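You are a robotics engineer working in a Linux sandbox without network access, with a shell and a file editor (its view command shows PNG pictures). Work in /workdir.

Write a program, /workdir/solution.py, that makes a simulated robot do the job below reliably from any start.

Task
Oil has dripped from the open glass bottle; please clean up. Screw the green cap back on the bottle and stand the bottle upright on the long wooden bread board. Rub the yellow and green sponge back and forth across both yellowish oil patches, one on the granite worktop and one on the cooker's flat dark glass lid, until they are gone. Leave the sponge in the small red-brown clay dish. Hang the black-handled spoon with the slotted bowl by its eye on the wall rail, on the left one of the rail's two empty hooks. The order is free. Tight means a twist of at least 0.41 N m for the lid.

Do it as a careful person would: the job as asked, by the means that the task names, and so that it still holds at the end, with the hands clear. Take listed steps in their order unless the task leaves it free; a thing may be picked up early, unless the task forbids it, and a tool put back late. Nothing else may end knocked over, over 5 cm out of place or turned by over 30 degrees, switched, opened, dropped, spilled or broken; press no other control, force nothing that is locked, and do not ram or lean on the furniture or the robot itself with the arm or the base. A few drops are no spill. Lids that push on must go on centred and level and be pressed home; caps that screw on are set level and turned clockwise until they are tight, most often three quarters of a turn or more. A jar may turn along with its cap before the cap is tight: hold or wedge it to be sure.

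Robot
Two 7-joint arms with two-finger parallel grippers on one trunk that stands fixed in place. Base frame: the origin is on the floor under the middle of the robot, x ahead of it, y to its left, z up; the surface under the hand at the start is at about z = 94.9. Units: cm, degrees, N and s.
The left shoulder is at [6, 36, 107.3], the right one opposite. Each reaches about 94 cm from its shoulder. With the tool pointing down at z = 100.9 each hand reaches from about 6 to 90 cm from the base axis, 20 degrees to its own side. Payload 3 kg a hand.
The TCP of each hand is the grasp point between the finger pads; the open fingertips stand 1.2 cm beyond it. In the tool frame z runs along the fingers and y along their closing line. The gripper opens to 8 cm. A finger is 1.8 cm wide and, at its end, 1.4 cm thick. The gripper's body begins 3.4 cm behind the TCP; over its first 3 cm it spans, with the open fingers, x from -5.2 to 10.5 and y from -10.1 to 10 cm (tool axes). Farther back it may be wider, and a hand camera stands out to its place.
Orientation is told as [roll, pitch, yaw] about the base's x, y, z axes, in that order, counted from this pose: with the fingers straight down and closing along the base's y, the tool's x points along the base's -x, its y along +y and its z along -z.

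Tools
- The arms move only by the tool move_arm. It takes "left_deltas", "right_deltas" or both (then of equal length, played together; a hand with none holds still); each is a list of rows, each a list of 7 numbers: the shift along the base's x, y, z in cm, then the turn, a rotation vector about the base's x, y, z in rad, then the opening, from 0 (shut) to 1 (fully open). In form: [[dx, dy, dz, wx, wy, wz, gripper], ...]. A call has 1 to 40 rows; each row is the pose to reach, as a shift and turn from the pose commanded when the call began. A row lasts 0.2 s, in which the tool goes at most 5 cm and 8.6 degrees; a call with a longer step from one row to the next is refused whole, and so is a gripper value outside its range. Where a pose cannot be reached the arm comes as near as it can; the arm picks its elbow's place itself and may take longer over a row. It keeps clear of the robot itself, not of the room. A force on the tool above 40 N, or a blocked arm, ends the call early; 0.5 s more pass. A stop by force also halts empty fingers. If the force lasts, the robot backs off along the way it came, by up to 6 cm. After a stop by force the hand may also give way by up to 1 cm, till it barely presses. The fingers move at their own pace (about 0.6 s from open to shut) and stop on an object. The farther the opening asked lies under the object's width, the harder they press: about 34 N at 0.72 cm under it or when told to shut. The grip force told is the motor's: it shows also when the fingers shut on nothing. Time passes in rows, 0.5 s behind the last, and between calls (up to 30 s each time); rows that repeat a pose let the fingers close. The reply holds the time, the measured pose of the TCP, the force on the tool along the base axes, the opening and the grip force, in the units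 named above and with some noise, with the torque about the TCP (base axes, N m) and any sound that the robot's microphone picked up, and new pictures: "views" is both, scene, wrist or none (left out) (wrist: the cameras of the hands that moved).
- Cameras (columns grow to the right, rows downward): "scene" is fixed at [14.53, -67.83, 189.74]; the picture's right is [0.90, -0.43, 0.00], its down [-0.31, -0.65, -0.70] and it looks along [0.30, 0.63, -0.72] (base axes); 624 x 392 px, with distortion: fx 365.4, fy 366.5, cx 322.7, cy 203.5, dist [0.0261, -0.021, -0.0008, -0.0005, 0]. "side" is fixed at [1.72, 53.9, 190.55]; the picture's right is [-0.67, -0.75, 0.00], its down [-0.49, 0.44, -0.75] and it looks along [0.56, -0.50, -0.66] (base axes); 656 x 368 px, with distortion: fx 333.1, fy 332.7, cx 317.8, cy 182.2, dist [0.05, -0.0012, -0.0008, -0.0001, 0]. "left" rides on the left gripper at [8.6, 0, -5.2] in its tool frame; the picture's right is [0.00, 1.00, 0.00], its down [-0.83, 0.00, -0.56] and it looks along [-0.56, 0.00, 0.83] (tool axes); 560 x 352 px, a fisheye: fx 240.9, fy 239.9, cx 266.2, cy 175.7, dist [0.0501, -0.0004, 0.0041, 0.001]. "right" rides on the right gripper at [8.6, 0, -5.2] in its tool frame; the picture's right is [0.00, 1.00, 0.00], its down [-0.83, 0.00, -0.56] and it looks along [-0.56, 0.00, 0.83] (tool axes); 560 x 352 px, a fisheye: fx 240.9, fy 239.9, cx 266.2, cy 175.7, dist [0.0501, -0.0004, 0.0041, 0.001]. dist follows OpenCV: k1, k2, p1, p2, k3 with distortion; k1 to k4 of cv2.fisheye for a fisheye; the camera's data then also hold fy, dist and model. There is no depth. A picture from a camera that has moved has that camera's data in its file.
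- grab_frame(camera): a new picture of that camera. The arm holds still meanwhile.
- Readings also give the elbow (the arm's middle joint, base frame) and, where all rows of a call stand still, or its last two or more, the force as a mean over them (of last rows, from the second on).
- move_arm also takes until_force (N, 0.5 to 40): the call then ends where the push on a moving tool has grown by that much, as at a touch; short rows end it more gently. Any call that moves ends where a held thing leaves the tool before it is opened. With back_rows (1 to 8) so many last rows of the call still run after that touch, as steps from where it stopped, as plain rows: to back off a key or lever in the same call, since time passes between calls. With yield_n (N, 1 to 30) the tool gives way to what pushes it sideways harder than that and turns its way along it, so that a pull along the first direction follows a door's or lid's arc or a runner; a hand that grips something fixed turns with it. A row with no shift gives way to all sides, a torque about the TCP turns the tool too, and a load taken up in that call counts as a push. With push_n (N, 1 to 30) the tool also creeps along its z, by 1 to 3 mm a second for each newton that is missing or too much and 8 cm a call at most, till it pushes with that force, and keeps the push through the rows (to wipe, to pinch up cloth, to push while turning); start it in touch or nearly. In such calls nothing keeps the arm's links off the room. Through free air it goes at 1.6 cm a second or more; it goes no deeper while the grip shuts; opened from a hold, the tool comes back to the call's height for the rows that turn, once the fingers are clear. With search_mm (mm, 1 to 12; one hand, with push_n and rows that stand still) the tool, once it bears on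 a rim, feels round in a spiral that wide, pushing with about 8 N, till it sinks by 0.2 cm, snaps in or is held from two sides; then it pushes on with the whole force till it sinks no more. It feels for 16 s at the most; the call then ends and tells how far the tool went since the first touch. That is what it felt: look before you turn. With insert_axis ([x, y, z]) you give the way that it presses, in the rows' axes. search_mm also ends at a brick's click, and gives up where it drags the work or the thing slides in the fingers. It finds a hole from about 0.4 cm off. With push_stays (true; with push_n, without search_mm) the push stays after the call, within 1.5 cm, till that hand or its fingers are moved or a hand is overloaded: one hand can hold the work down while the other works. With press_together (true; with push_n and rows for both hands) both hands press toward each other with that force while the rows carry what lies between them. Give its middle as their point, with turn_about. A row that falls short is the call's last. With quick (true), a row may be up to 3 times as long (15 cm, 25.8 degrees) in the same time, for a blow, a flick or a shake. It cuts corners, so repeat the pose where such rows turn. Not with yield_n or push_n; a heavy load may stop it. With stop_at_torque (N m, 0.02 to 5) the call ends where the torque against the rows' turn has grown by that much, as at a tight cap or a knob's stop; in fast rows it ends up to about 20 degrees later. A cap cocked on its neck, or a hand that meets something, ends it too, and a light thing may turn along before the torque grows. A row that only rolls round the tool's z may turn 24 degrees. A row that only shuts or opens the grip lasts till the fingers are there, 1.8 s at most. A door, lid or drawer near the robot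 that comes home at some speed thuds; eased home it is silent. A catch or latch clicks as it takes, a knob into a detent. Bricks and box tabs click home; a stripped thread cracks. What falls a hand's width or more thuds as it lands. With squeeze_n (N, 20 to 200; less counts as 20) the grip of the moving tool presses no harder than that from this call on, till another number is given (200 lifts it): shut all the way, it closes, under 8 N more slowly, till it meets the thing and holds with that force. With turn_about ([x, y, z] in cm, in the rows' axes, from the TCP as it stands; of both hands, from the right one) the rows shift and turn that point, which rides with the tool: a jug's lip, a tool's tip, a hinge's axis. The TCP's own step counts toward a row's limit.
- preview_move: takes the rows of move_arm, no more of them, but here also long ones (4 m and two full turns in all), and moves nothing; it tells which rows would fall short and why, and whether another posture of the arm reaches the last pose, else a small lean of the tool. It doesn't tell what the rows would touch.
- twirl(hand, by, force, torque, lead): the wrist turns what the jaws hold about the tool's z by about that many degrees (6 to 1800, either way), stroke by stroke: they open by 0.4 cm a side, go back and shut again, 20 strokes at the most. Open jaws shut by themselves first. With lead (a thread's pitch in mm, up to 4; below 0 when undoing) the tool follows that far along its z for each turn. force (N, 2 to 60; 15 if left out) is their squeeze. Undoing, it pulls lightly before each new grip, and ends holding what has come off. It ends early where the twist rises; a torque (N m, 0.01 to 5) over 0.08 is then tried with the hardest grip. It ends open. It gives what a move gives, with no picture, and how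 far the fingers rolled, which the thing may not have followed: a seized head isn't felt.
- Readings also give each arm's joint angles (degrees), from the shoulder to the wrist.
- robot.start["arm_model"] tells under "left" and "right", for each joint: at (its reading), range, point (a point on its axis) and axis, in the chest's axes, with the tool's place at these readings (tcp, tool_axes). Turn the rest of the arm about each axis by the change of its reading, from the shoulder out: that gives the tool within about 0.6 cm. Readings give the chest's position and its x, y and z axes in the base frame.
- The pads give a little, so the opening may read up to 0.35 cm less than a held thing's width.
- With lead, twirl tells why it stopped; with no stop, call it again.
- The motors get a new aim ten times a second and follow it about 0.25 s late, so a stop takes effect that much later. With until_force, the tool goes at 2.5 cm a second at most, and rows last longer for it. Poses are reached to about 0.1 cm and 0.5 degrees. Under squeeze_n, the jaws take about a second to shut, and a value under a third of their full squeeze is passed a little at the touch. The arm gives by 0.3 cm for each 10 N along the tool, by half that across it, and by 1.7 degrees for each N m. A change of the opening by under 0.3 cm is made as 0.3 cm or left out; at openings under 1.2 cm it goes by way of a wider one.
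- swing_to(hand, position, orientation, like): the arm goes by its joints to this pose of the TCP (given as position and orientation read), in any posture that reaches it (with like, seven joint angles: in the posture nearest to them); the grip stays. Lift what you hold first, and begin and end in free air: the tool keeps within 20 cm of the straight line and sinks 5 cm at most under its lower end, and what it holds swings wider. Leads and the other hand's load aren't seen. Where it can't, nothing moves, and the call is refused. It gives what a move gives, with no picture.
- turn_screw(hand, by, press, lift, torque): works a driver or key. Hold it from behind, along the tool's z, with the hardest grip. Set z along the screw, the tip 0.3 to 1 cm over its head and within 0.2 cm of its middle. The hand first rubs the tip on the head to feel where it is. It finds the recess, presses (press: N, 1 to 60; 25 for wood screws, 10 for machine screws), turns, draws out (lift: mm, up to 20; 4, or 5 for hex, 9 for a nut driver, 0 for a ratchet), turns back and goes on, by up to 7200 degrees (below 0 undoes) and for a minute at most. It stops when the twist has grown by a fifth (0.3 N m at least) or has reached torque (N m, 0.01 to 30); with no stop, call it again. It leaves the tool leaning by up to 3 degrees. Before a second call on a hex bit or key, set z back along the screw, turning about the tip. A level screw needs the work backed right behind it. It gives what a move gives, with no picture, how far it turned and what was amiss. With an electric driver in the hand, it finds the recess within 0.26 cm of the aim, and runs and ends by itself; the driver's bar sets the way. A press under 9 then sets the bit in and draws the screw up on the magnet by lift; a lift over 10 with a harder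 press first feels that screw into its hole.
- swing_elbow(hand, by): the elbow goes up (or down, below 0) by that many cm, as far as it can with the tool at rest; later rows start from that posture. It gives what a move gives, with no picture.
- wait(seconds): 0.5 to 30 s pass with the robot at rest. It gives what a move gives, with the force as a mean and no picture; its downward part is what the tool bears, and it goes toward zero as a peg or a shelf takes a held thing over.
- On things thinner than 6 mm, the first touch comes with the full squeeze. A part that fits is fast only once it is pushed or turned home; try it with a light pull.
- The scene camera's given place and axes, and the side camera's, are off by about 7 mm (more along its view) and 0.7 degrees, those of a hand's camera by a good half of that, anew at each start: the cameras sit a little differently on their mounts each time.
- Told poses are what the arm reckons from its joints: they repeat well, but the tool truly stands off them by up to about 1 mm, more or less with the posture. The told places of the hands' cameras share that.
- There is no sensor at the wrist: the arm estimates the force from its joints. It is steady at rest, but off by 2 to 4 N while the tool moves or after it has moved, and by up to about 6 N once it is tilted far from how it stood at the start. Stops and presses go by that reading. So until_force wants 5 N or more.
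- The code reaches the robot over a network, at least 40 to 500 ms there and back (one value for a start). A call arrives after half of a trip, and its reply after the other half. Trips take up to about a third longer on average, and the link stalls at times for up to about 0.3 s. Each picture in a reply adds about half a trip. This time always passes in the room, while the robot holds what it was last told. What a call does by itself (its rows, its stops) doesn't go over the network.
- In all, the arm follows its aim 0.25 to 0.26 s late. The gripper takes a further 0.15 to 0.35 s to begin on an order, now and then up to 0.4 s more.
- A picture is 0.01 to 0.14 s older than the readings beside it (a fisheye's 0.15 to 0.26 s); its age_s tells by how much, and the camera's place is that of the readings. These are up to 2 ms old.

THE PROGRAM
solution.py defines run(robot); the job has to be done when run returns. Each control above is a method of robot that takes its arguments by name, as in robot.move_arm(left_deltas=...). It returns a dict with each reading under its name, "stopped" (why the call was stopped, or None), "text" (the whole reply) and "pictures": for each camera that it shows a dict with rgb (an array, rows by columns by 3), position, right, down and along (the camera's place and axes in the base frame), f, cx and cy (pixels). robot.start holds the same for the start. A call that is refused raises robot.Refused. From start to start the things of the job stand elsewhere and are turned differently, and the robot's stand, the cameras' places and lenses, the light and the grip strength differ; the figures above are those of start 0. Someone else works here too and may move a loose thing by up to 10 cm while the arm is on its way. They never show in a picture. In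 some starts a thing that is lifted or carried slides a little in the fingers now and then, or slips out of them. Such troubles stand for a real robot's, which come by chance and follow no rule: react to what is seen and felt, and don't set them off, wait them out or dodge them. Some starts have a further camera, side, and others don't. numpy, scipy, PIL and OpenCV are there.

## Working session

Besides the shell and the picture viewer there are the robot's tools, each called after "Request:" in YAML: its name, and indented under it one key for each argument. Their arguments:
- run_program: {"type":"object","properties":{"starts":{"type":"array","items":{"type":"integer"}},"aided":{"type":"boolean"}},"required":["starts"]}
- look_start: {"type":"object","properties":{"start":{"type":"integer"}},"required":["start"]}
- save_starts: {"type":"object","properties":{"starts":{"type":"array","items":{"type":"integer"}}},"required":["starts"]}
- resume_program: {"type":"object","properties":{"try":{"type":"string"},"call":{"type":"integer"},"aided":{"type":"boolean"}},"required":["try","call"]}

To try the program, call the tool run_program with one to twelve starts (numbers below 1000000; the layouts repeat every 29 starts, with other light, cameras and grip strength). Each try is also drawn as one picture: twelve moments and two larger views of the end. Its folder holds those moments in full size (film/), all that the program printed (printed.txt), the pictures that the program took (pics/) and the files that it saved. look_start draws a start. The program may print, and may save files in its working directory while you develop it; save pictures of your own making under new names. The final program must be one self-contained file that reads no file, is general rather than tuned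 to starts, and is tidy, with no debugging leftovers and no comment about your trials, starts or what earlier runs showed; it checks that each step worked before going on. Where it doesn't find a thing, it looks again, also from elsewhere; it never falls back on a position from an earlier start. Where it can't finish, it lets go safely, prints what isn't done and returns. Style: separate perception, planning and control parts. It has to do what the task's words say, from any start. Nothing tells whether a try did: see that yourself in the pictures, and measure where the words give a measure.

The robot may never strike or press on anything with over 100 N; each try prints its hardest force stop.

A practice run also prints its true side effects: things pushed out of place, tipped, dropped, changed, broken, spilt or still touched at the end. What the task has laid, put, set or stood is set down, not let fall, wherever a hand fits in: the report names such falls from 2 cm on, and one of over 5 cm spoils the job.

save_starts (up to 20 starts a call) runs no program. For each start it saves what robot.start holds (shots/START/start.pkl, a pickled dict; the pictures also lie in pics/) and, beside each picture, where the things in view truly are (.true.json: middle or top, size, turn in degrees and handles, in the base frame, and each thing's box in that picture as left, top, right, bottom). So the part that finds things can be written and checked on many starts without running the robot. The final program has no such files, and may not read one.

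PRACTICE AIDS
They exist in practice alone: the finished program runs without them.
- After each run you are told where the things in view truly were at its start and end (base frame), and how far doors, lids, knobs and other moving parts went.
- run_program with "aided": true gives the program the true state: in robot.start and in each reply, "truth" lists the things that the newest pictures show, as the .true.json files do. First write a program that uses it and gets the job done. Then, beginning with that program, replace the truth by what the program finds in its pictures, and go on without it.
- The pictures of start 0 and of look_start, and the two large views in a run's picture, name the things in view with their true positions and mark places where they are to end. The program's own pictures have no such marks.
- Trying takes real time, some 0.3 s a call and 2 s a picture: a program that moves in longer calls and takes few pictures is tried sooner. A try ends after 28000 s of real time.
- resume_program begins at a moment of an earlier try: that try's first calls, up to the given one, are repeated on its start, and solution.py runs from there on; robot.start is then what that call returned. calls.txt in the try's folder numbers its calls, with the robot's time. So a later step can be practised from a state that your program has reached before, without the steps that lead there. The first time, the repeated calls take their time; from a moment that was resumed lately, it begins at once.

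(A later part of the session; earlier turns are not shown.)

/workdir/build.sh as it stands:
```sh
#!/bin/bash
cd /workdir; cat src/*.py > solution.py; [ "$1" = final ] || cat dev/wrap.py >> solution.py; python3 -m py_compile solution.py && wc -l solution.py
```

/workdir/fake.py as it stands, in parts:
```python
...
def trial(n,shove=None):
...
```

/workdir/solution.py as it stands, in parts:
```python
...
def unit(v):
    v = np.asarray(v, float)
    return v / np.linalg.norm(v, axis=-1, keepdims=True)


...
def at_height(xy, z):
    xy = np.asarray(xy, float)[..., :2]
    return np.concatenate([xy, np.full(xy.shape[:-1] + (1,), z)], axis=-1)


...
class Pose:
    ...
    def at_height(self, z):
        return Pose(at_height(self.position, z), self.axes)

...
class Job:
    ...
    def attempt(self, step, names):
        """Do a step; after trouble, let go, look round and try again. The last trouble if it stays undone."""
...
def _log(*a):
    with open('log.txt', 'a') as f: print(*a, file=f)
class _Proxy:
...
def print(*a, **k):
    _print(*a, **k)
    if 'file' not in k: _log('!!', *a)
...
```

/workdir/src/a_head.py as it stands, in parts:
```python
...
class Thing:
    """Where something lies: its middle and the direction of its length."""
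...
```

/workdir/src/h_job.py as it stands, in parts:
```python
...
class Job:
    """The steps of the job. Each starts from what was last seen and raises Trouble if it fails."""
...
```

```bash
cd /workdir; cat fake.py | head -120; echo ------; cat fuzz.py | head -60
```

```text
import dv,sys
from dv import *
exec(open('dev/kin0.py').read().split('class Cam')[0])
import warnings;warnings.simplefilter('ignore')
class Fake:
    class Refused(Exception):pass
    def __init__(s,n,shove=None):
        st=pickle.load(open(f'shots/{n}/start.pkl','rb'));s.c={h:Chain(st,h) for h in HANDS};s.q={h:s.c[h].at.copy() for h in HANDS}
        s.P={h:Pose(*s.c[h].fk(s.q[h])[:2]) for h in HANDS};s.w={h:8. for h in HANDS};s.t=0;s.held={};s.notes=[];s.m=99;s.gap=(99,);s.n=0;s.aa=(99,)
        T=truth(n);o=np.array(T['6']['top'])-[84.8,-13,137.1];s.o=o
        c=np.array(T['sponge']['corners'])[:,:2];e=max(c[1]-c[0],c[2]-c[1],key=np.linalg.norm)
        s.T=dict(bottle=Thing(at_height(T['bottle']['centre'],WORKTOP)),cap=Thing(o+[52,-15,95.7]),sponge=Thing(at_height(T['sponge']['centre'],96.5),wrap(bearing(e),180)),dish=Thing(at_height(T['dish']['centre'],98.5)),board=Thing(at_height(T['board']['centre'],96.2),T['board']['yaw']),spoon=Thing(np.array(T['spoon']['centre'])-[8.25,0,0]))
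        if shove: s.T[shove[0]].centre+=shove[1]
        s.start=s.reply(None)
    def reply(s,stopped):
        r=dict(stopped=stopped,time=s.t,pictures={h:None for h in HANDS})
        for h in HANDS:r.update({h+'_position':s.P[h].position.copy(),h+'_orientation':Rotation.from_matrix(s.P[h].axes@DOWN).as_euler('xyz',degrees=True),h+'_grip_width':s.w[h],h+'_joint angles':s.q[h].copy()})
        return r
    def where(s):
        import traceback;return '/'.join(f.name for f in traceback.extract_stack() if 'h_job' in f.filename)[15:]
    def balls(s,h):
        p,R,P,A=s.c[h].fk(s.q[h]);b=A[5]*(-SIDE[h])
        L=[(*(P[1]+t*(P[3]-P[1])),7) for t in(.5,1)]+[(*(P[3]+t*(P[5]-P[3])),6) for t in(.3,.6,1)]+[(*(P[5]+8*b+t*unit(P[3]-P[5])),5) for t in(0,7,14)]
        return np.vstack([arm_balls(h,s.P[h],s.w[h])[:-3],L])
    def move_arm(s,left_deltas=None,right_deltas=None,**k):
        D={h:np.array(d) for h,d in zip(HANDS,(left_deltas,right_deltas)) if d is not None};P0=dict(s.P);s.t+=.8;s.n+=1
        for h,d in D.items():
            assert 1<=len(d)<=40;z=np.vstack([np.zeros(7),d]);assert np.linalg.norm(np.diff(z[:,:3],axis=0),axis=1).max()<=5
            r=Rotation.from_rotvec(z[:,3:6]);assert (r[1:]*r[:-1].inv()).magnitude().max()<.15 and np.linalg.norm(np.diff(z[:,3:6],axis=0),axis=1).max()<.15+9*('x' in sys.argv),(s.where(),z)
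            g=d[0,6]*8
            if g>0:
                if h in s.held and s.held[h][0]=='spoon' and s.P[h].position[2]>120: s.hung=True
                s.held.pop(h,None);s.w[h]=g
            elif h not in s.held:
                n=min(HOLDS,key=lambda n:distance(s.T[n].centre[:2],s.P[h].position[:2])+99*(n=='cap' and h=='left' and s.P[h].position[2]>100));t=s.T[n]
                s.held[h]=(n,(t.centre-s.P[h].position)@s.P[h].axes,t.yaw-tool_yaw(h,s.P[h]));s.w[h]=dict(bottle=2.6 if s.P[h].position[2]>112 else 6.5,cap=3.2,sponge=2.4,spoon=1.5)[n]
        for i in range(len(d)):
            s.t+=.2
            for h,d in D.items():
                s.P[h]=Pose(P0[h].position+d[i,:3],Rotation.from_rotvec(d[i,3:6]).as_matrix()@P0[h].axes)
                c=s.c[h];s.q[h],ok=c.ik(s.q[h],s.P[h].position,s.P[h].axes,margin=0)
                m=min((s.q[h]-c.lim[:,0]).min(),(c.lim[:,1]-s.q[h]).min());s.m=min(s.m,m)
                if (not ok or m<3) and (h,s.where()) not in [x[:2] for x in s.notes]:s.notes.append((h,s.where(),ok,s.q[h].round(),s.P[h].position.round()))
                if h in s.held:
                    n,off,dy=s.held[h];s.T[n]=Thing(s.P[h].place(off),dy+tool_yaw(h,s.P[h]))
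                b=s.balls(h);near=distance(s.P[h].position[:2],s.T['bottle'].centre[:2])<6
                g=clearance({'bottle':s.T['bottle']},b[19:] if near else b)
                if g<s.gap[0]:s.gap=(round(g,1),h,s.where())
                b2=s.balls(OTHER[h]);g=(distance(b[:,None,:3],b2[:,:3])-b[:,3:]-b2[:,3]).min()
                if g<s.aa[0]:s.aa=(round(g,1),h,s.where())
                if 'until_force' in k and h in s.held and d[-1,2]<-1.2:
                    z=s.T[n].centre[2];xy=s.T[n].centre
                    lv=BOARD_TOP if outside(s.T['board'],(23,10),xy)<0 else DISH_FLOOR if distance(xy[:2],s.T['dish'].centre[:2])<3 else WORKTOP
                    rest=dict(bottle=lv,sponge=lv+1.6,cap=lv+.8 if z<110 else 121.1,spoon=lv+.8 if z<110 else 136.5-7.55)[n]
                    if z<=rest:
                        s.P[h]=s.P[h].raised(rest-z);s.T[n].centre[2]=rest;return s.reply('force')
        return s.reply(None)
    def swing_to(s,hand,position,orientation,like):
        s.q[hand]=np.array(like);return s.reply(None)
    def twirl(s,hand,**k):
        s.held.pop(hand,None);s.w[hand]=5;s.t+=36;s.P[hand]=Pose(s.P[hand].position-.3*EZ,turn(EZ,84)@s.P[hand].axes);s.q[hand][6]-=84;return dict(s.reply('the twist at the wrist rose to the torque asked for'),**{'fingers rolled':264})
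def trial(n,shove=None):
    r=Fake(n,shove);cp=lambda k:Thing(r.T[k].centre.copy(),r.T[k].yaw)
    dv.View=lambda *a:None;dv.Rig.calibrate=lambda s,v:None
    for k in PRISMS: setattr(dv,'find_'+k,lambda *a,k=k:cp(k))
    dv.find_capped_bottle=lambda *a:cp('bottle');dv.find_past_load=lambda v,k,b:cp(k);dv.find_hook=lambda v:r.o+[85,-13,142.6]
    dv.find_patch=lambda v,l:circle(4.5)+r.o+([50,-47,94.9] if l else [40,-10,94.9]);dv.oil_left=lambda *a:0;dv.spoon_hangs=lambda *a:True
    dv.cap_in_hand=lambda v,t,d:np.array([0,0,d]);dv.eye_in_hand=lambda v,t,d:np.array([6.75,0,d])
    j=Job(r);t=time.time();u=j.do()
    print(n,shove or '',u,'t%.0f calls %d margin %.0f'%(r.t,r.n,r.m),'bottle',(r.T['bottle'].centre-r.T['board'].centre)[:2].round(),*r.gap,'|',*r.aa,r.notes,'%.0fs'%(time.time()-t))
if __name__=='__main__':
    for n in [int(a) for a in sys.argv[1:] if a!='x']: trial(n)
------
import sys,io,contextlib
seed,count=int(sys.argv[1]),int(sys.argv[2]);sys.argv=['f','x']
import fake,dv
from fake import *
rng=np.random.default_rng(seed)
def free(T,name):
    t=T[name];b=footprint_balls(name,t)
    if name=='board': return True
    if (b[:,0]-b[:,3]).min()<27+T['_o'][0] or (b[:,1]-b[:,3]).min()<-32+T['_o'][1]: return False
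    return clearance({k:v for k,v in T.items() if k not in(name,'_o')},b)>0.3
for k in range(count):
    n=int(rng.integers(29));name=rng.choice(['bottle','bottle','cap','sponge','dish','spoon'])
    r=Fake(n)
    for _ in range(50):
        v=(heading(rng.uniform(0,360))*rng.uniform(4,10)).round(1)
        T={k:Thing(t.centre.copy(),t.yaw) for k,t in r.T.items()};T['_o']=r.o;T[name].centre+=v
        if free(T,name):break
    else: continue
    o=io.StringIO()
    try:
        with contextlib.redirect_stdout(o): trial(n,(str(name),v))
    except Exception as e:
        import traceback;print(n,name,v,'EXC',traceback.format_exc()[-400:]);continue
    s=o.getvalue();import re
    g=float(re.search(r'\] (-?[\d.]+) (left|right)',s).group(1));aa=float(re.search(r'\| (-?[\d.]+)',s).group(1))
    bad='Trouble' in s or g<1.0 or aa<0.5 or 'False' in s
    print(s.strip().replace('array','')[:700] if bad else f'{n} {name} ok',flush=True)
```

```bash
cd /workdir; ./build.sh final; awk 'length>120{print FILENAME": "FNR": "length}' solution.py; python3 -m pyflakes solution.py 2>&1 | head; python3 - <<'E'
import ast,re
s=open('solution.py').read()
t=ast.parse(s)
names=set()
for n in ast.walk(t):
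    if isinstance(n,(ast.FunctionDef,ast.ClassDef)): names.add(n.name)
for n in t.body:
    if isinstance(n,ast.Assign):
        for x in ast.walk(n.targets[0]):
            if isinstance(x,ast.Name): names.add(x.id)
for n in sorted(names):
    if len(re.findall(r'\b%s\b'%n,s))<2: print('unused',n)
E
grep -n -i -E "start [0-9]|trial|earlier run|debug|open\(|pickle|TODO" solution.py
```

```text
1680 solution.py
python3.13: No module named pyflakes
```

```bash
cd /workdir; cat > t41.py <<'E'
import sys
L=[int(a) for a in sys.argv[1:]];sys.argv=['f','x']
import fake,dv
from fake import *
orig=dv.Job.shift_bottle
def sb(self,place):
    if not getattr(self,'_once',False):
        self._once=True
        place=Thing(place.centre+np.array([1.5,-3.5,0]))
    orig(self,place)
dv.Job.shift_bottle=sb
for n in L: trial(n)
E
nproc; for L in "0 1 2 3 4 5 6" "7 8 9 10 11 12 13" "14 15 16 17 18 19 20" "21 22 23 24 25 26 27 28"; do (timeout 550 python3 t41.py $L > /tmp/t41_${L%% *}.txt 2>&1 &) ; done; sleep 240; cat /tmp/t41_*.txt | cut -c1-260
```

```text
2
Trouble: the bottle has come to stand beside its place.
0  [] t424 calls 162 margin 15 bottle [-0. 10.] 3.4 left bottle/bottle_held | 6.0 right bottle/set_cap_on [] 6s
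Trouble: the bottle has come to stand beside its place.
1  [] t458 calls 174 margin 15 bottle [ 1. 12.] 3.4 left bottle/bottle_held | 6.0 right bottle/set_cap_on [] 7s
Trouble: the bottle has come to stand beside its place.
2  [] t425 calls 162 margin 20 bottle [ 1. 12.] 3.4 left bottle/bottle_held | 6.0 right bottle/set_cap_on [] 6s
Trouble: the bottle has come to stand beside its place.
3  [] t457 calls 174 margin 11 bottle [ 1. 12.] 3.4 left bottle/bottle_held | 3.0 right _spoon [] 7s
Trouble: the bottle has come to stand beside its place.
4  [] t427 calls 162 margin 14 bottle [ 1. 12.] 3.4 left bottle/bottle_held | 6.0 right bottle/set_cap_on [] 6s
Trouble: the bottle has come to stand beside its place.
5  [] t427 calls 162 margin 24 bottle [ 1. 12.] 3.4 left bottle/bottle_held | 6.0 right bottle/set_cap_on [] 6s
Trouble: the bottle has come to stand beside its place.
6  [] t423 calls 162 margin 12 bottle [ 1. 12.] 3.4 left bottle/bottle_held | 5.9 right _spoon [] 6s
Trouble: the bottle has come to stand beside its place.
14  [] t424 calls 162 margin 19 bottle [ 2. 14.] 3.2 right bottle/go | 6.0 right bottle/set_cap_on [] 6s
Trouble: the bottle has come to stand beside its place.
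15  [] t424 calls 162 margin 12 bottle [ 1. 12.] 3.4 left bottle/bottle_held | 3.0 right _spoon [] 6s
Trouble: the bottle has come to stand beside its place.
16  [] t459 calls 174 margin 17 bottle [ 2. 13.] 3.4 left bottle/bottle_held | 6.0 right bottle/set_cap_on [] 7s
Trouble: the bottle has come to stand beside its place.
17  [] t397 calls 155 margin 4 bottle [ -3. -21.] 3.4 left bottle/bottle_held | 6.0 right bottle/set_cap_on [] 6s
Trouble: the bottle has come to stand beside its place.
18  [] t455 calls 174 margin 14 bottle [ 1. 12.] 3.4 left bottle/bottle_held | 3.0 right _spoon [] 7s
Trouble: the bottle has come to stand beside its place.
19  [] t401 calls 155 margin 22 bottle [ -3. -21.] 3.4 left bottle/bottle_held | 3.7 left _round [] 6s
Trouble: the bottle has come to stand beside its place.
20  [] t459 calls 174 margin 15 bottle [ 1. 12.] 3.4 left bottle/bottle_held | 6.0 right bottle/set_cap_on [] 7s
Trouble: the bottle has come to stand beside its place.
21  [] t457 calls 174 margin 13 bottle [ 1. 12.] 3.4 left bottle/bottle_held | 3.0 right _spoon [] 8s
Trouble: the bottle has come to stand beside its place.
22  [] t423 calls 162 margin 22 bottle [ 2. 12.] 2.6 right bottle/go | 6.0 right bottle/set_cap_on [] 7s
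Trouble: the bottle has come to stand beside its place.
23  [] t398 calls 155 margin 21 bottle [ -3. -21.] 3.4 left bottle/bottle_held | 6.0 right bottle/set_cap_on [] 6s
Trouble: the bottle has come to stand beside its place.
24  [] t456 calls 174 margin 14 bottle [ 1. 12.] 3.4 left bottle/bottle_held | 6.0 right bottle/set_cap_on [] 7s
Trouble: the bottle has come to stand beside its place.
25  [] t401 calls 156 margin 22 bottle [  2. -21.] 3.4 left bottle/bottle_held | 5.3 left _round [] 6s
Trouble: the bottle has come to stand beside its place.
26  [] t428 calls 163 margin 14 bottle [ 1. 12.] 3.4 left bottle/bottle_held | 6.0 right bottle/set_cap_on [] 6s
Trouble: the bottle has come to stand beside its place.
27  [] t427 calls 162 margin 18 bottle [ 1. 12.] 3.4 left bottle/bottle_held | 1.7 left _round [] 6s
Trouble: the bottle has come to stand beside its place.
28  [] t422 calls 162 margin 8 bottle [ 1. 12.] 3.4 left bottle/bottle_held | 3.0 right _spoon [] 3s
Trouble: the bottle has come to stand beside its place.
7  [] t424 calls 162 margin 10 bottle [ 1. 12.] 3.4 left bottle/bottle_held | 6.0 right bottle/set_cap_on [] 6s
Trouble: the bottle has come to stand beside its place.
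8  [] t424 calls 162 margin 11 bottle [ 1. 12.] 3.4 left bottle/bottle_held | 3.0 right _spoon [] 6s
Trouble: the bottle has come to stand beside its place.
9  [] t425 calls 163 margin 16 bottle [ 1. 12.] 3.4 left bottle/bottle_held | 6.0 right bottle/set_cap_on [] 6s
Trouble: the bottle has come to stand beside its place.
10  [] t455 calls 174 margin 6 bottle [ 1. 12.] 3.4 left bottle/bottle_held | 5.9 right _spoon [] 7s
Trouble: the bottle has come to stand beside its place.
11  [] t426 calls 162 margin 22 bottle [ 1. 12.] 3.4 left bottle/bottle_held | 6.0 right bottle/set_cap_on [] 6s
Trouble: the bottle has come to stand beside its place.
12  [] t426 calls 162 margin 14 bottle [ 1. 12.] 3.4 left bottle/bottle_held | 6.0 right bottle/set_cap_on [] 6s
Trouble: the bottle has come to stand beside its place.
13  [] t424 calls 162 margin 7 bottle [ 1. 14.] 3.4 left bottle/bottle_held | 2.9 left _round [] 6s
```

```bash
cd /workdir; cp solution.py /tmp/final_candidate.py; ./build.sh; cat >> solution.py <<'E'
_sb=Job.shift_bottle
def _sb2(self,place):
    if not getattr(self,'_once',False):
        self._once=True
        way=unit(at_height(self.things['board'].centre-place.centre,0))
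        place=Thing(place.centre+4*way)
    _sb(self,place)
Job.shift_bottle=_sb2
def run(robot):
    try:
        j = Job(_Proxy(robot)); j.attempt(j.look_round, [])
        print(j.attempt(j.cap_bottle, ["board", "dish", "bottle", "cap", "sponge"]))
    except Exception: _log(_tb.format_exc()); raise
E
python3 -m py_compile solution.py
```

```text
1731 solution.py
```

Request:
run_program:
  starts: [785789,5]
  aided: true

```text
start 785789: the program ran to its end; ended at 256 s after 103 calls; force stops 0; side effects: none; picture: runs/023_start785789/film.png
truly, at the start (base frame, cm): screw-top oil bottle middle [51.7, 7.6, 107.3], turned -109.0 degrees; long bread board middle [75.0, -8.5, 95.7], turned -89.0 degrees; sponge middle [47.3, -22.9, 96.5]; small clay dish middle [48.3, 41.8, 96.8], turned 156.0 degrees; slotted spoon middle [71.6, 18.2, 95.7], turned -90.0 degrees; tool rail hook 6 top [89.8, -13.0, 137.1], turned -90.0 degrees
truly, at the end (base frame, cm): screw-top oil bottle middle [75.1, 2.8, 108.9], turned -117.0 degrees; long bread board middle [75.0, -8.5, 95.7], turned -89.0 degrees; sponge middle [47.3, -22.9, 96.5]; small clay dish middle [48.3, 41.8, 96.8], turned 156.0 degrees; slotted spoon middle [71.6, 18.2, 95.7], turned -90.0 degrees; tool rail hook 6 top [89.8, -13.0, 137.1], turned -90.0 degrees; lid middle [75.1, 2.8, 120.9], turned 13.0 degrees; potato masher middle [90.1, 2.5, 122.6], turned -90.0 degrees; bottle opener middle [90.1, 8.7, 126.5], turned -90.0 degrees; tea strainer middle [90.0, -5.5, 127.1], turned -90.0 degrees; sauce spoon middle [90.1, 15.5, 124.6], turned -90.0 degrees; balloon whisk middle [90.1, 21.5, 120.7], turned -90.0 degrees; serving spoon middle [90.0, -24.5, 119.6],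 turned -90.0 degrees; coffee cup middle [74.2, 53.6, 119.6], turned 71.0 degrees
truly, parts that move: top green drawer slides from 0 (shut) to 390 (open) mm: 0 at the start, 0 to 0 on the way, 0 at the end; cooker glass lid turns from 0 (shut) to 90 (open) degrees: -0 at the start, -0 to -0 on the way, -0 at the end; front left burner knob turns from 0 (shut) to 180 (open) degrees: 0 at the start, 0 to 0 on the way, 0 at the end; back left burner knob turns from 0 (shut) to 180 (open) degrees: 0 at the start, 0 to 0 on the way, 0 at the end
Trouble: the bottle has come to stand beside its place.
None

start 5: the program ran to its end; ended at 264 s after 103 calls; force stops 0; side effects: none; picture: runs/023_start5/film.png
truly, at the start (base frame, cm): screw-top oil bottle middle [51.7, 7.6, 107.3], turned -109.0 degrees; long bread board middle [75.0, -8.5, 95.7], turned -89.0 degrees; sponge middle [47.3, -22.9, 96.5]; small clay dish middle [48.3, 41.8, 96.8], turned 156.0 degrees; slotted spoon middle [71.6, 18.2, 95.7], turned -90.0 degrees; tool rail hook 6 top [89.8, -13.0, 137.1], turned -90.0 degrees
truly, at the end (base frame, cm): screw-top oil bottle middle [74.7, 3.2, 108.9], turned -106.0 degrees; long bread board middle [75.0, -8.5, 95.7], turned -89.0 degrees; sponge middle [47.3, -22.9, 96.5]; small clay dish middle [48.3, 41.8, 96.8], turned 156.0 degrees; slotted spoon middle [71.6, 18.2, 95.7], turned -90.0 degrees; tool rail hook 6 top [89.8, -13.0, 137.1], turned -90.0 degrees; lid middle [74.7, 3.2, 120.9], turned 25.0 degrees; potato masher middle [90.0, 2.5, 122.6], turned -90.0 degrees; bottle opener middle [90.1, 8.7, 126.5], turned -90.0 degrees; tea strainer middle [90.0, -5.5, 127.1], turned -90.0 degrees; sauce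 spoon middle [90.0, 15.5, 124.6], turned -90.0 degrees; balloon whisk middle [90.1, 21.5, 120.7], turned -90.0 degrees; serving spoon middle [90.1, -24.5, 119.6], turned -90.0 degrees; coffee cup middle [74.2, 53.6, 119.6], turned 71.0 degrees
truly, parts that move: top green drawer slides from 0 (shut) to 390 (open) mm: 0 at the start, 0 to 0 on the way, 0 at the end; cooker glass lid turns from 0 (shut) to 90 (open) degrees: -0 at the start, -0 to -0 on the way, -0 at the end; front left burner knob turns from 0 (shut) to 180 (open) degrees: 0 at the start, 0 to 0 on the way, 0 at the end; back left burner knob turns from 0 (shut) to 180 (open) degrees: 0 at the start, 0 to 0 on the way, 0 at the end
Trouble: the bottle has come to stand beside its place.
None
```

```bash
cd /workdir; ./build.sh final; cmp solution.py /tmp/final_candidate.py && echo same; python3 - <<'E'
import random,os,re
used={int(m[1]) for d in os.listdir('runs') if (m:=re.search(r'start(\d+)',d))}|{int(d) for d in os.listdir('shots') if d.isdigit()}
r=random.SystemRandom();out=[];lay=set()
while len(out)<12:
    n=r.randrange(30000,1000000)
    if n not in used and n%29 not in lay: out.append(n);lay.add(n%29)
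print(out,[n%29 for n in out])
E
```

```text
1680 solution.py
same
[906126, 265396, 981479, 54698, 674597, 523613, 524288, 627616, 781123, 982504, 644188, 726842] [21, 17, 3, 4, 28, 18, 26, 27, 8, 13, 11, 15]
```

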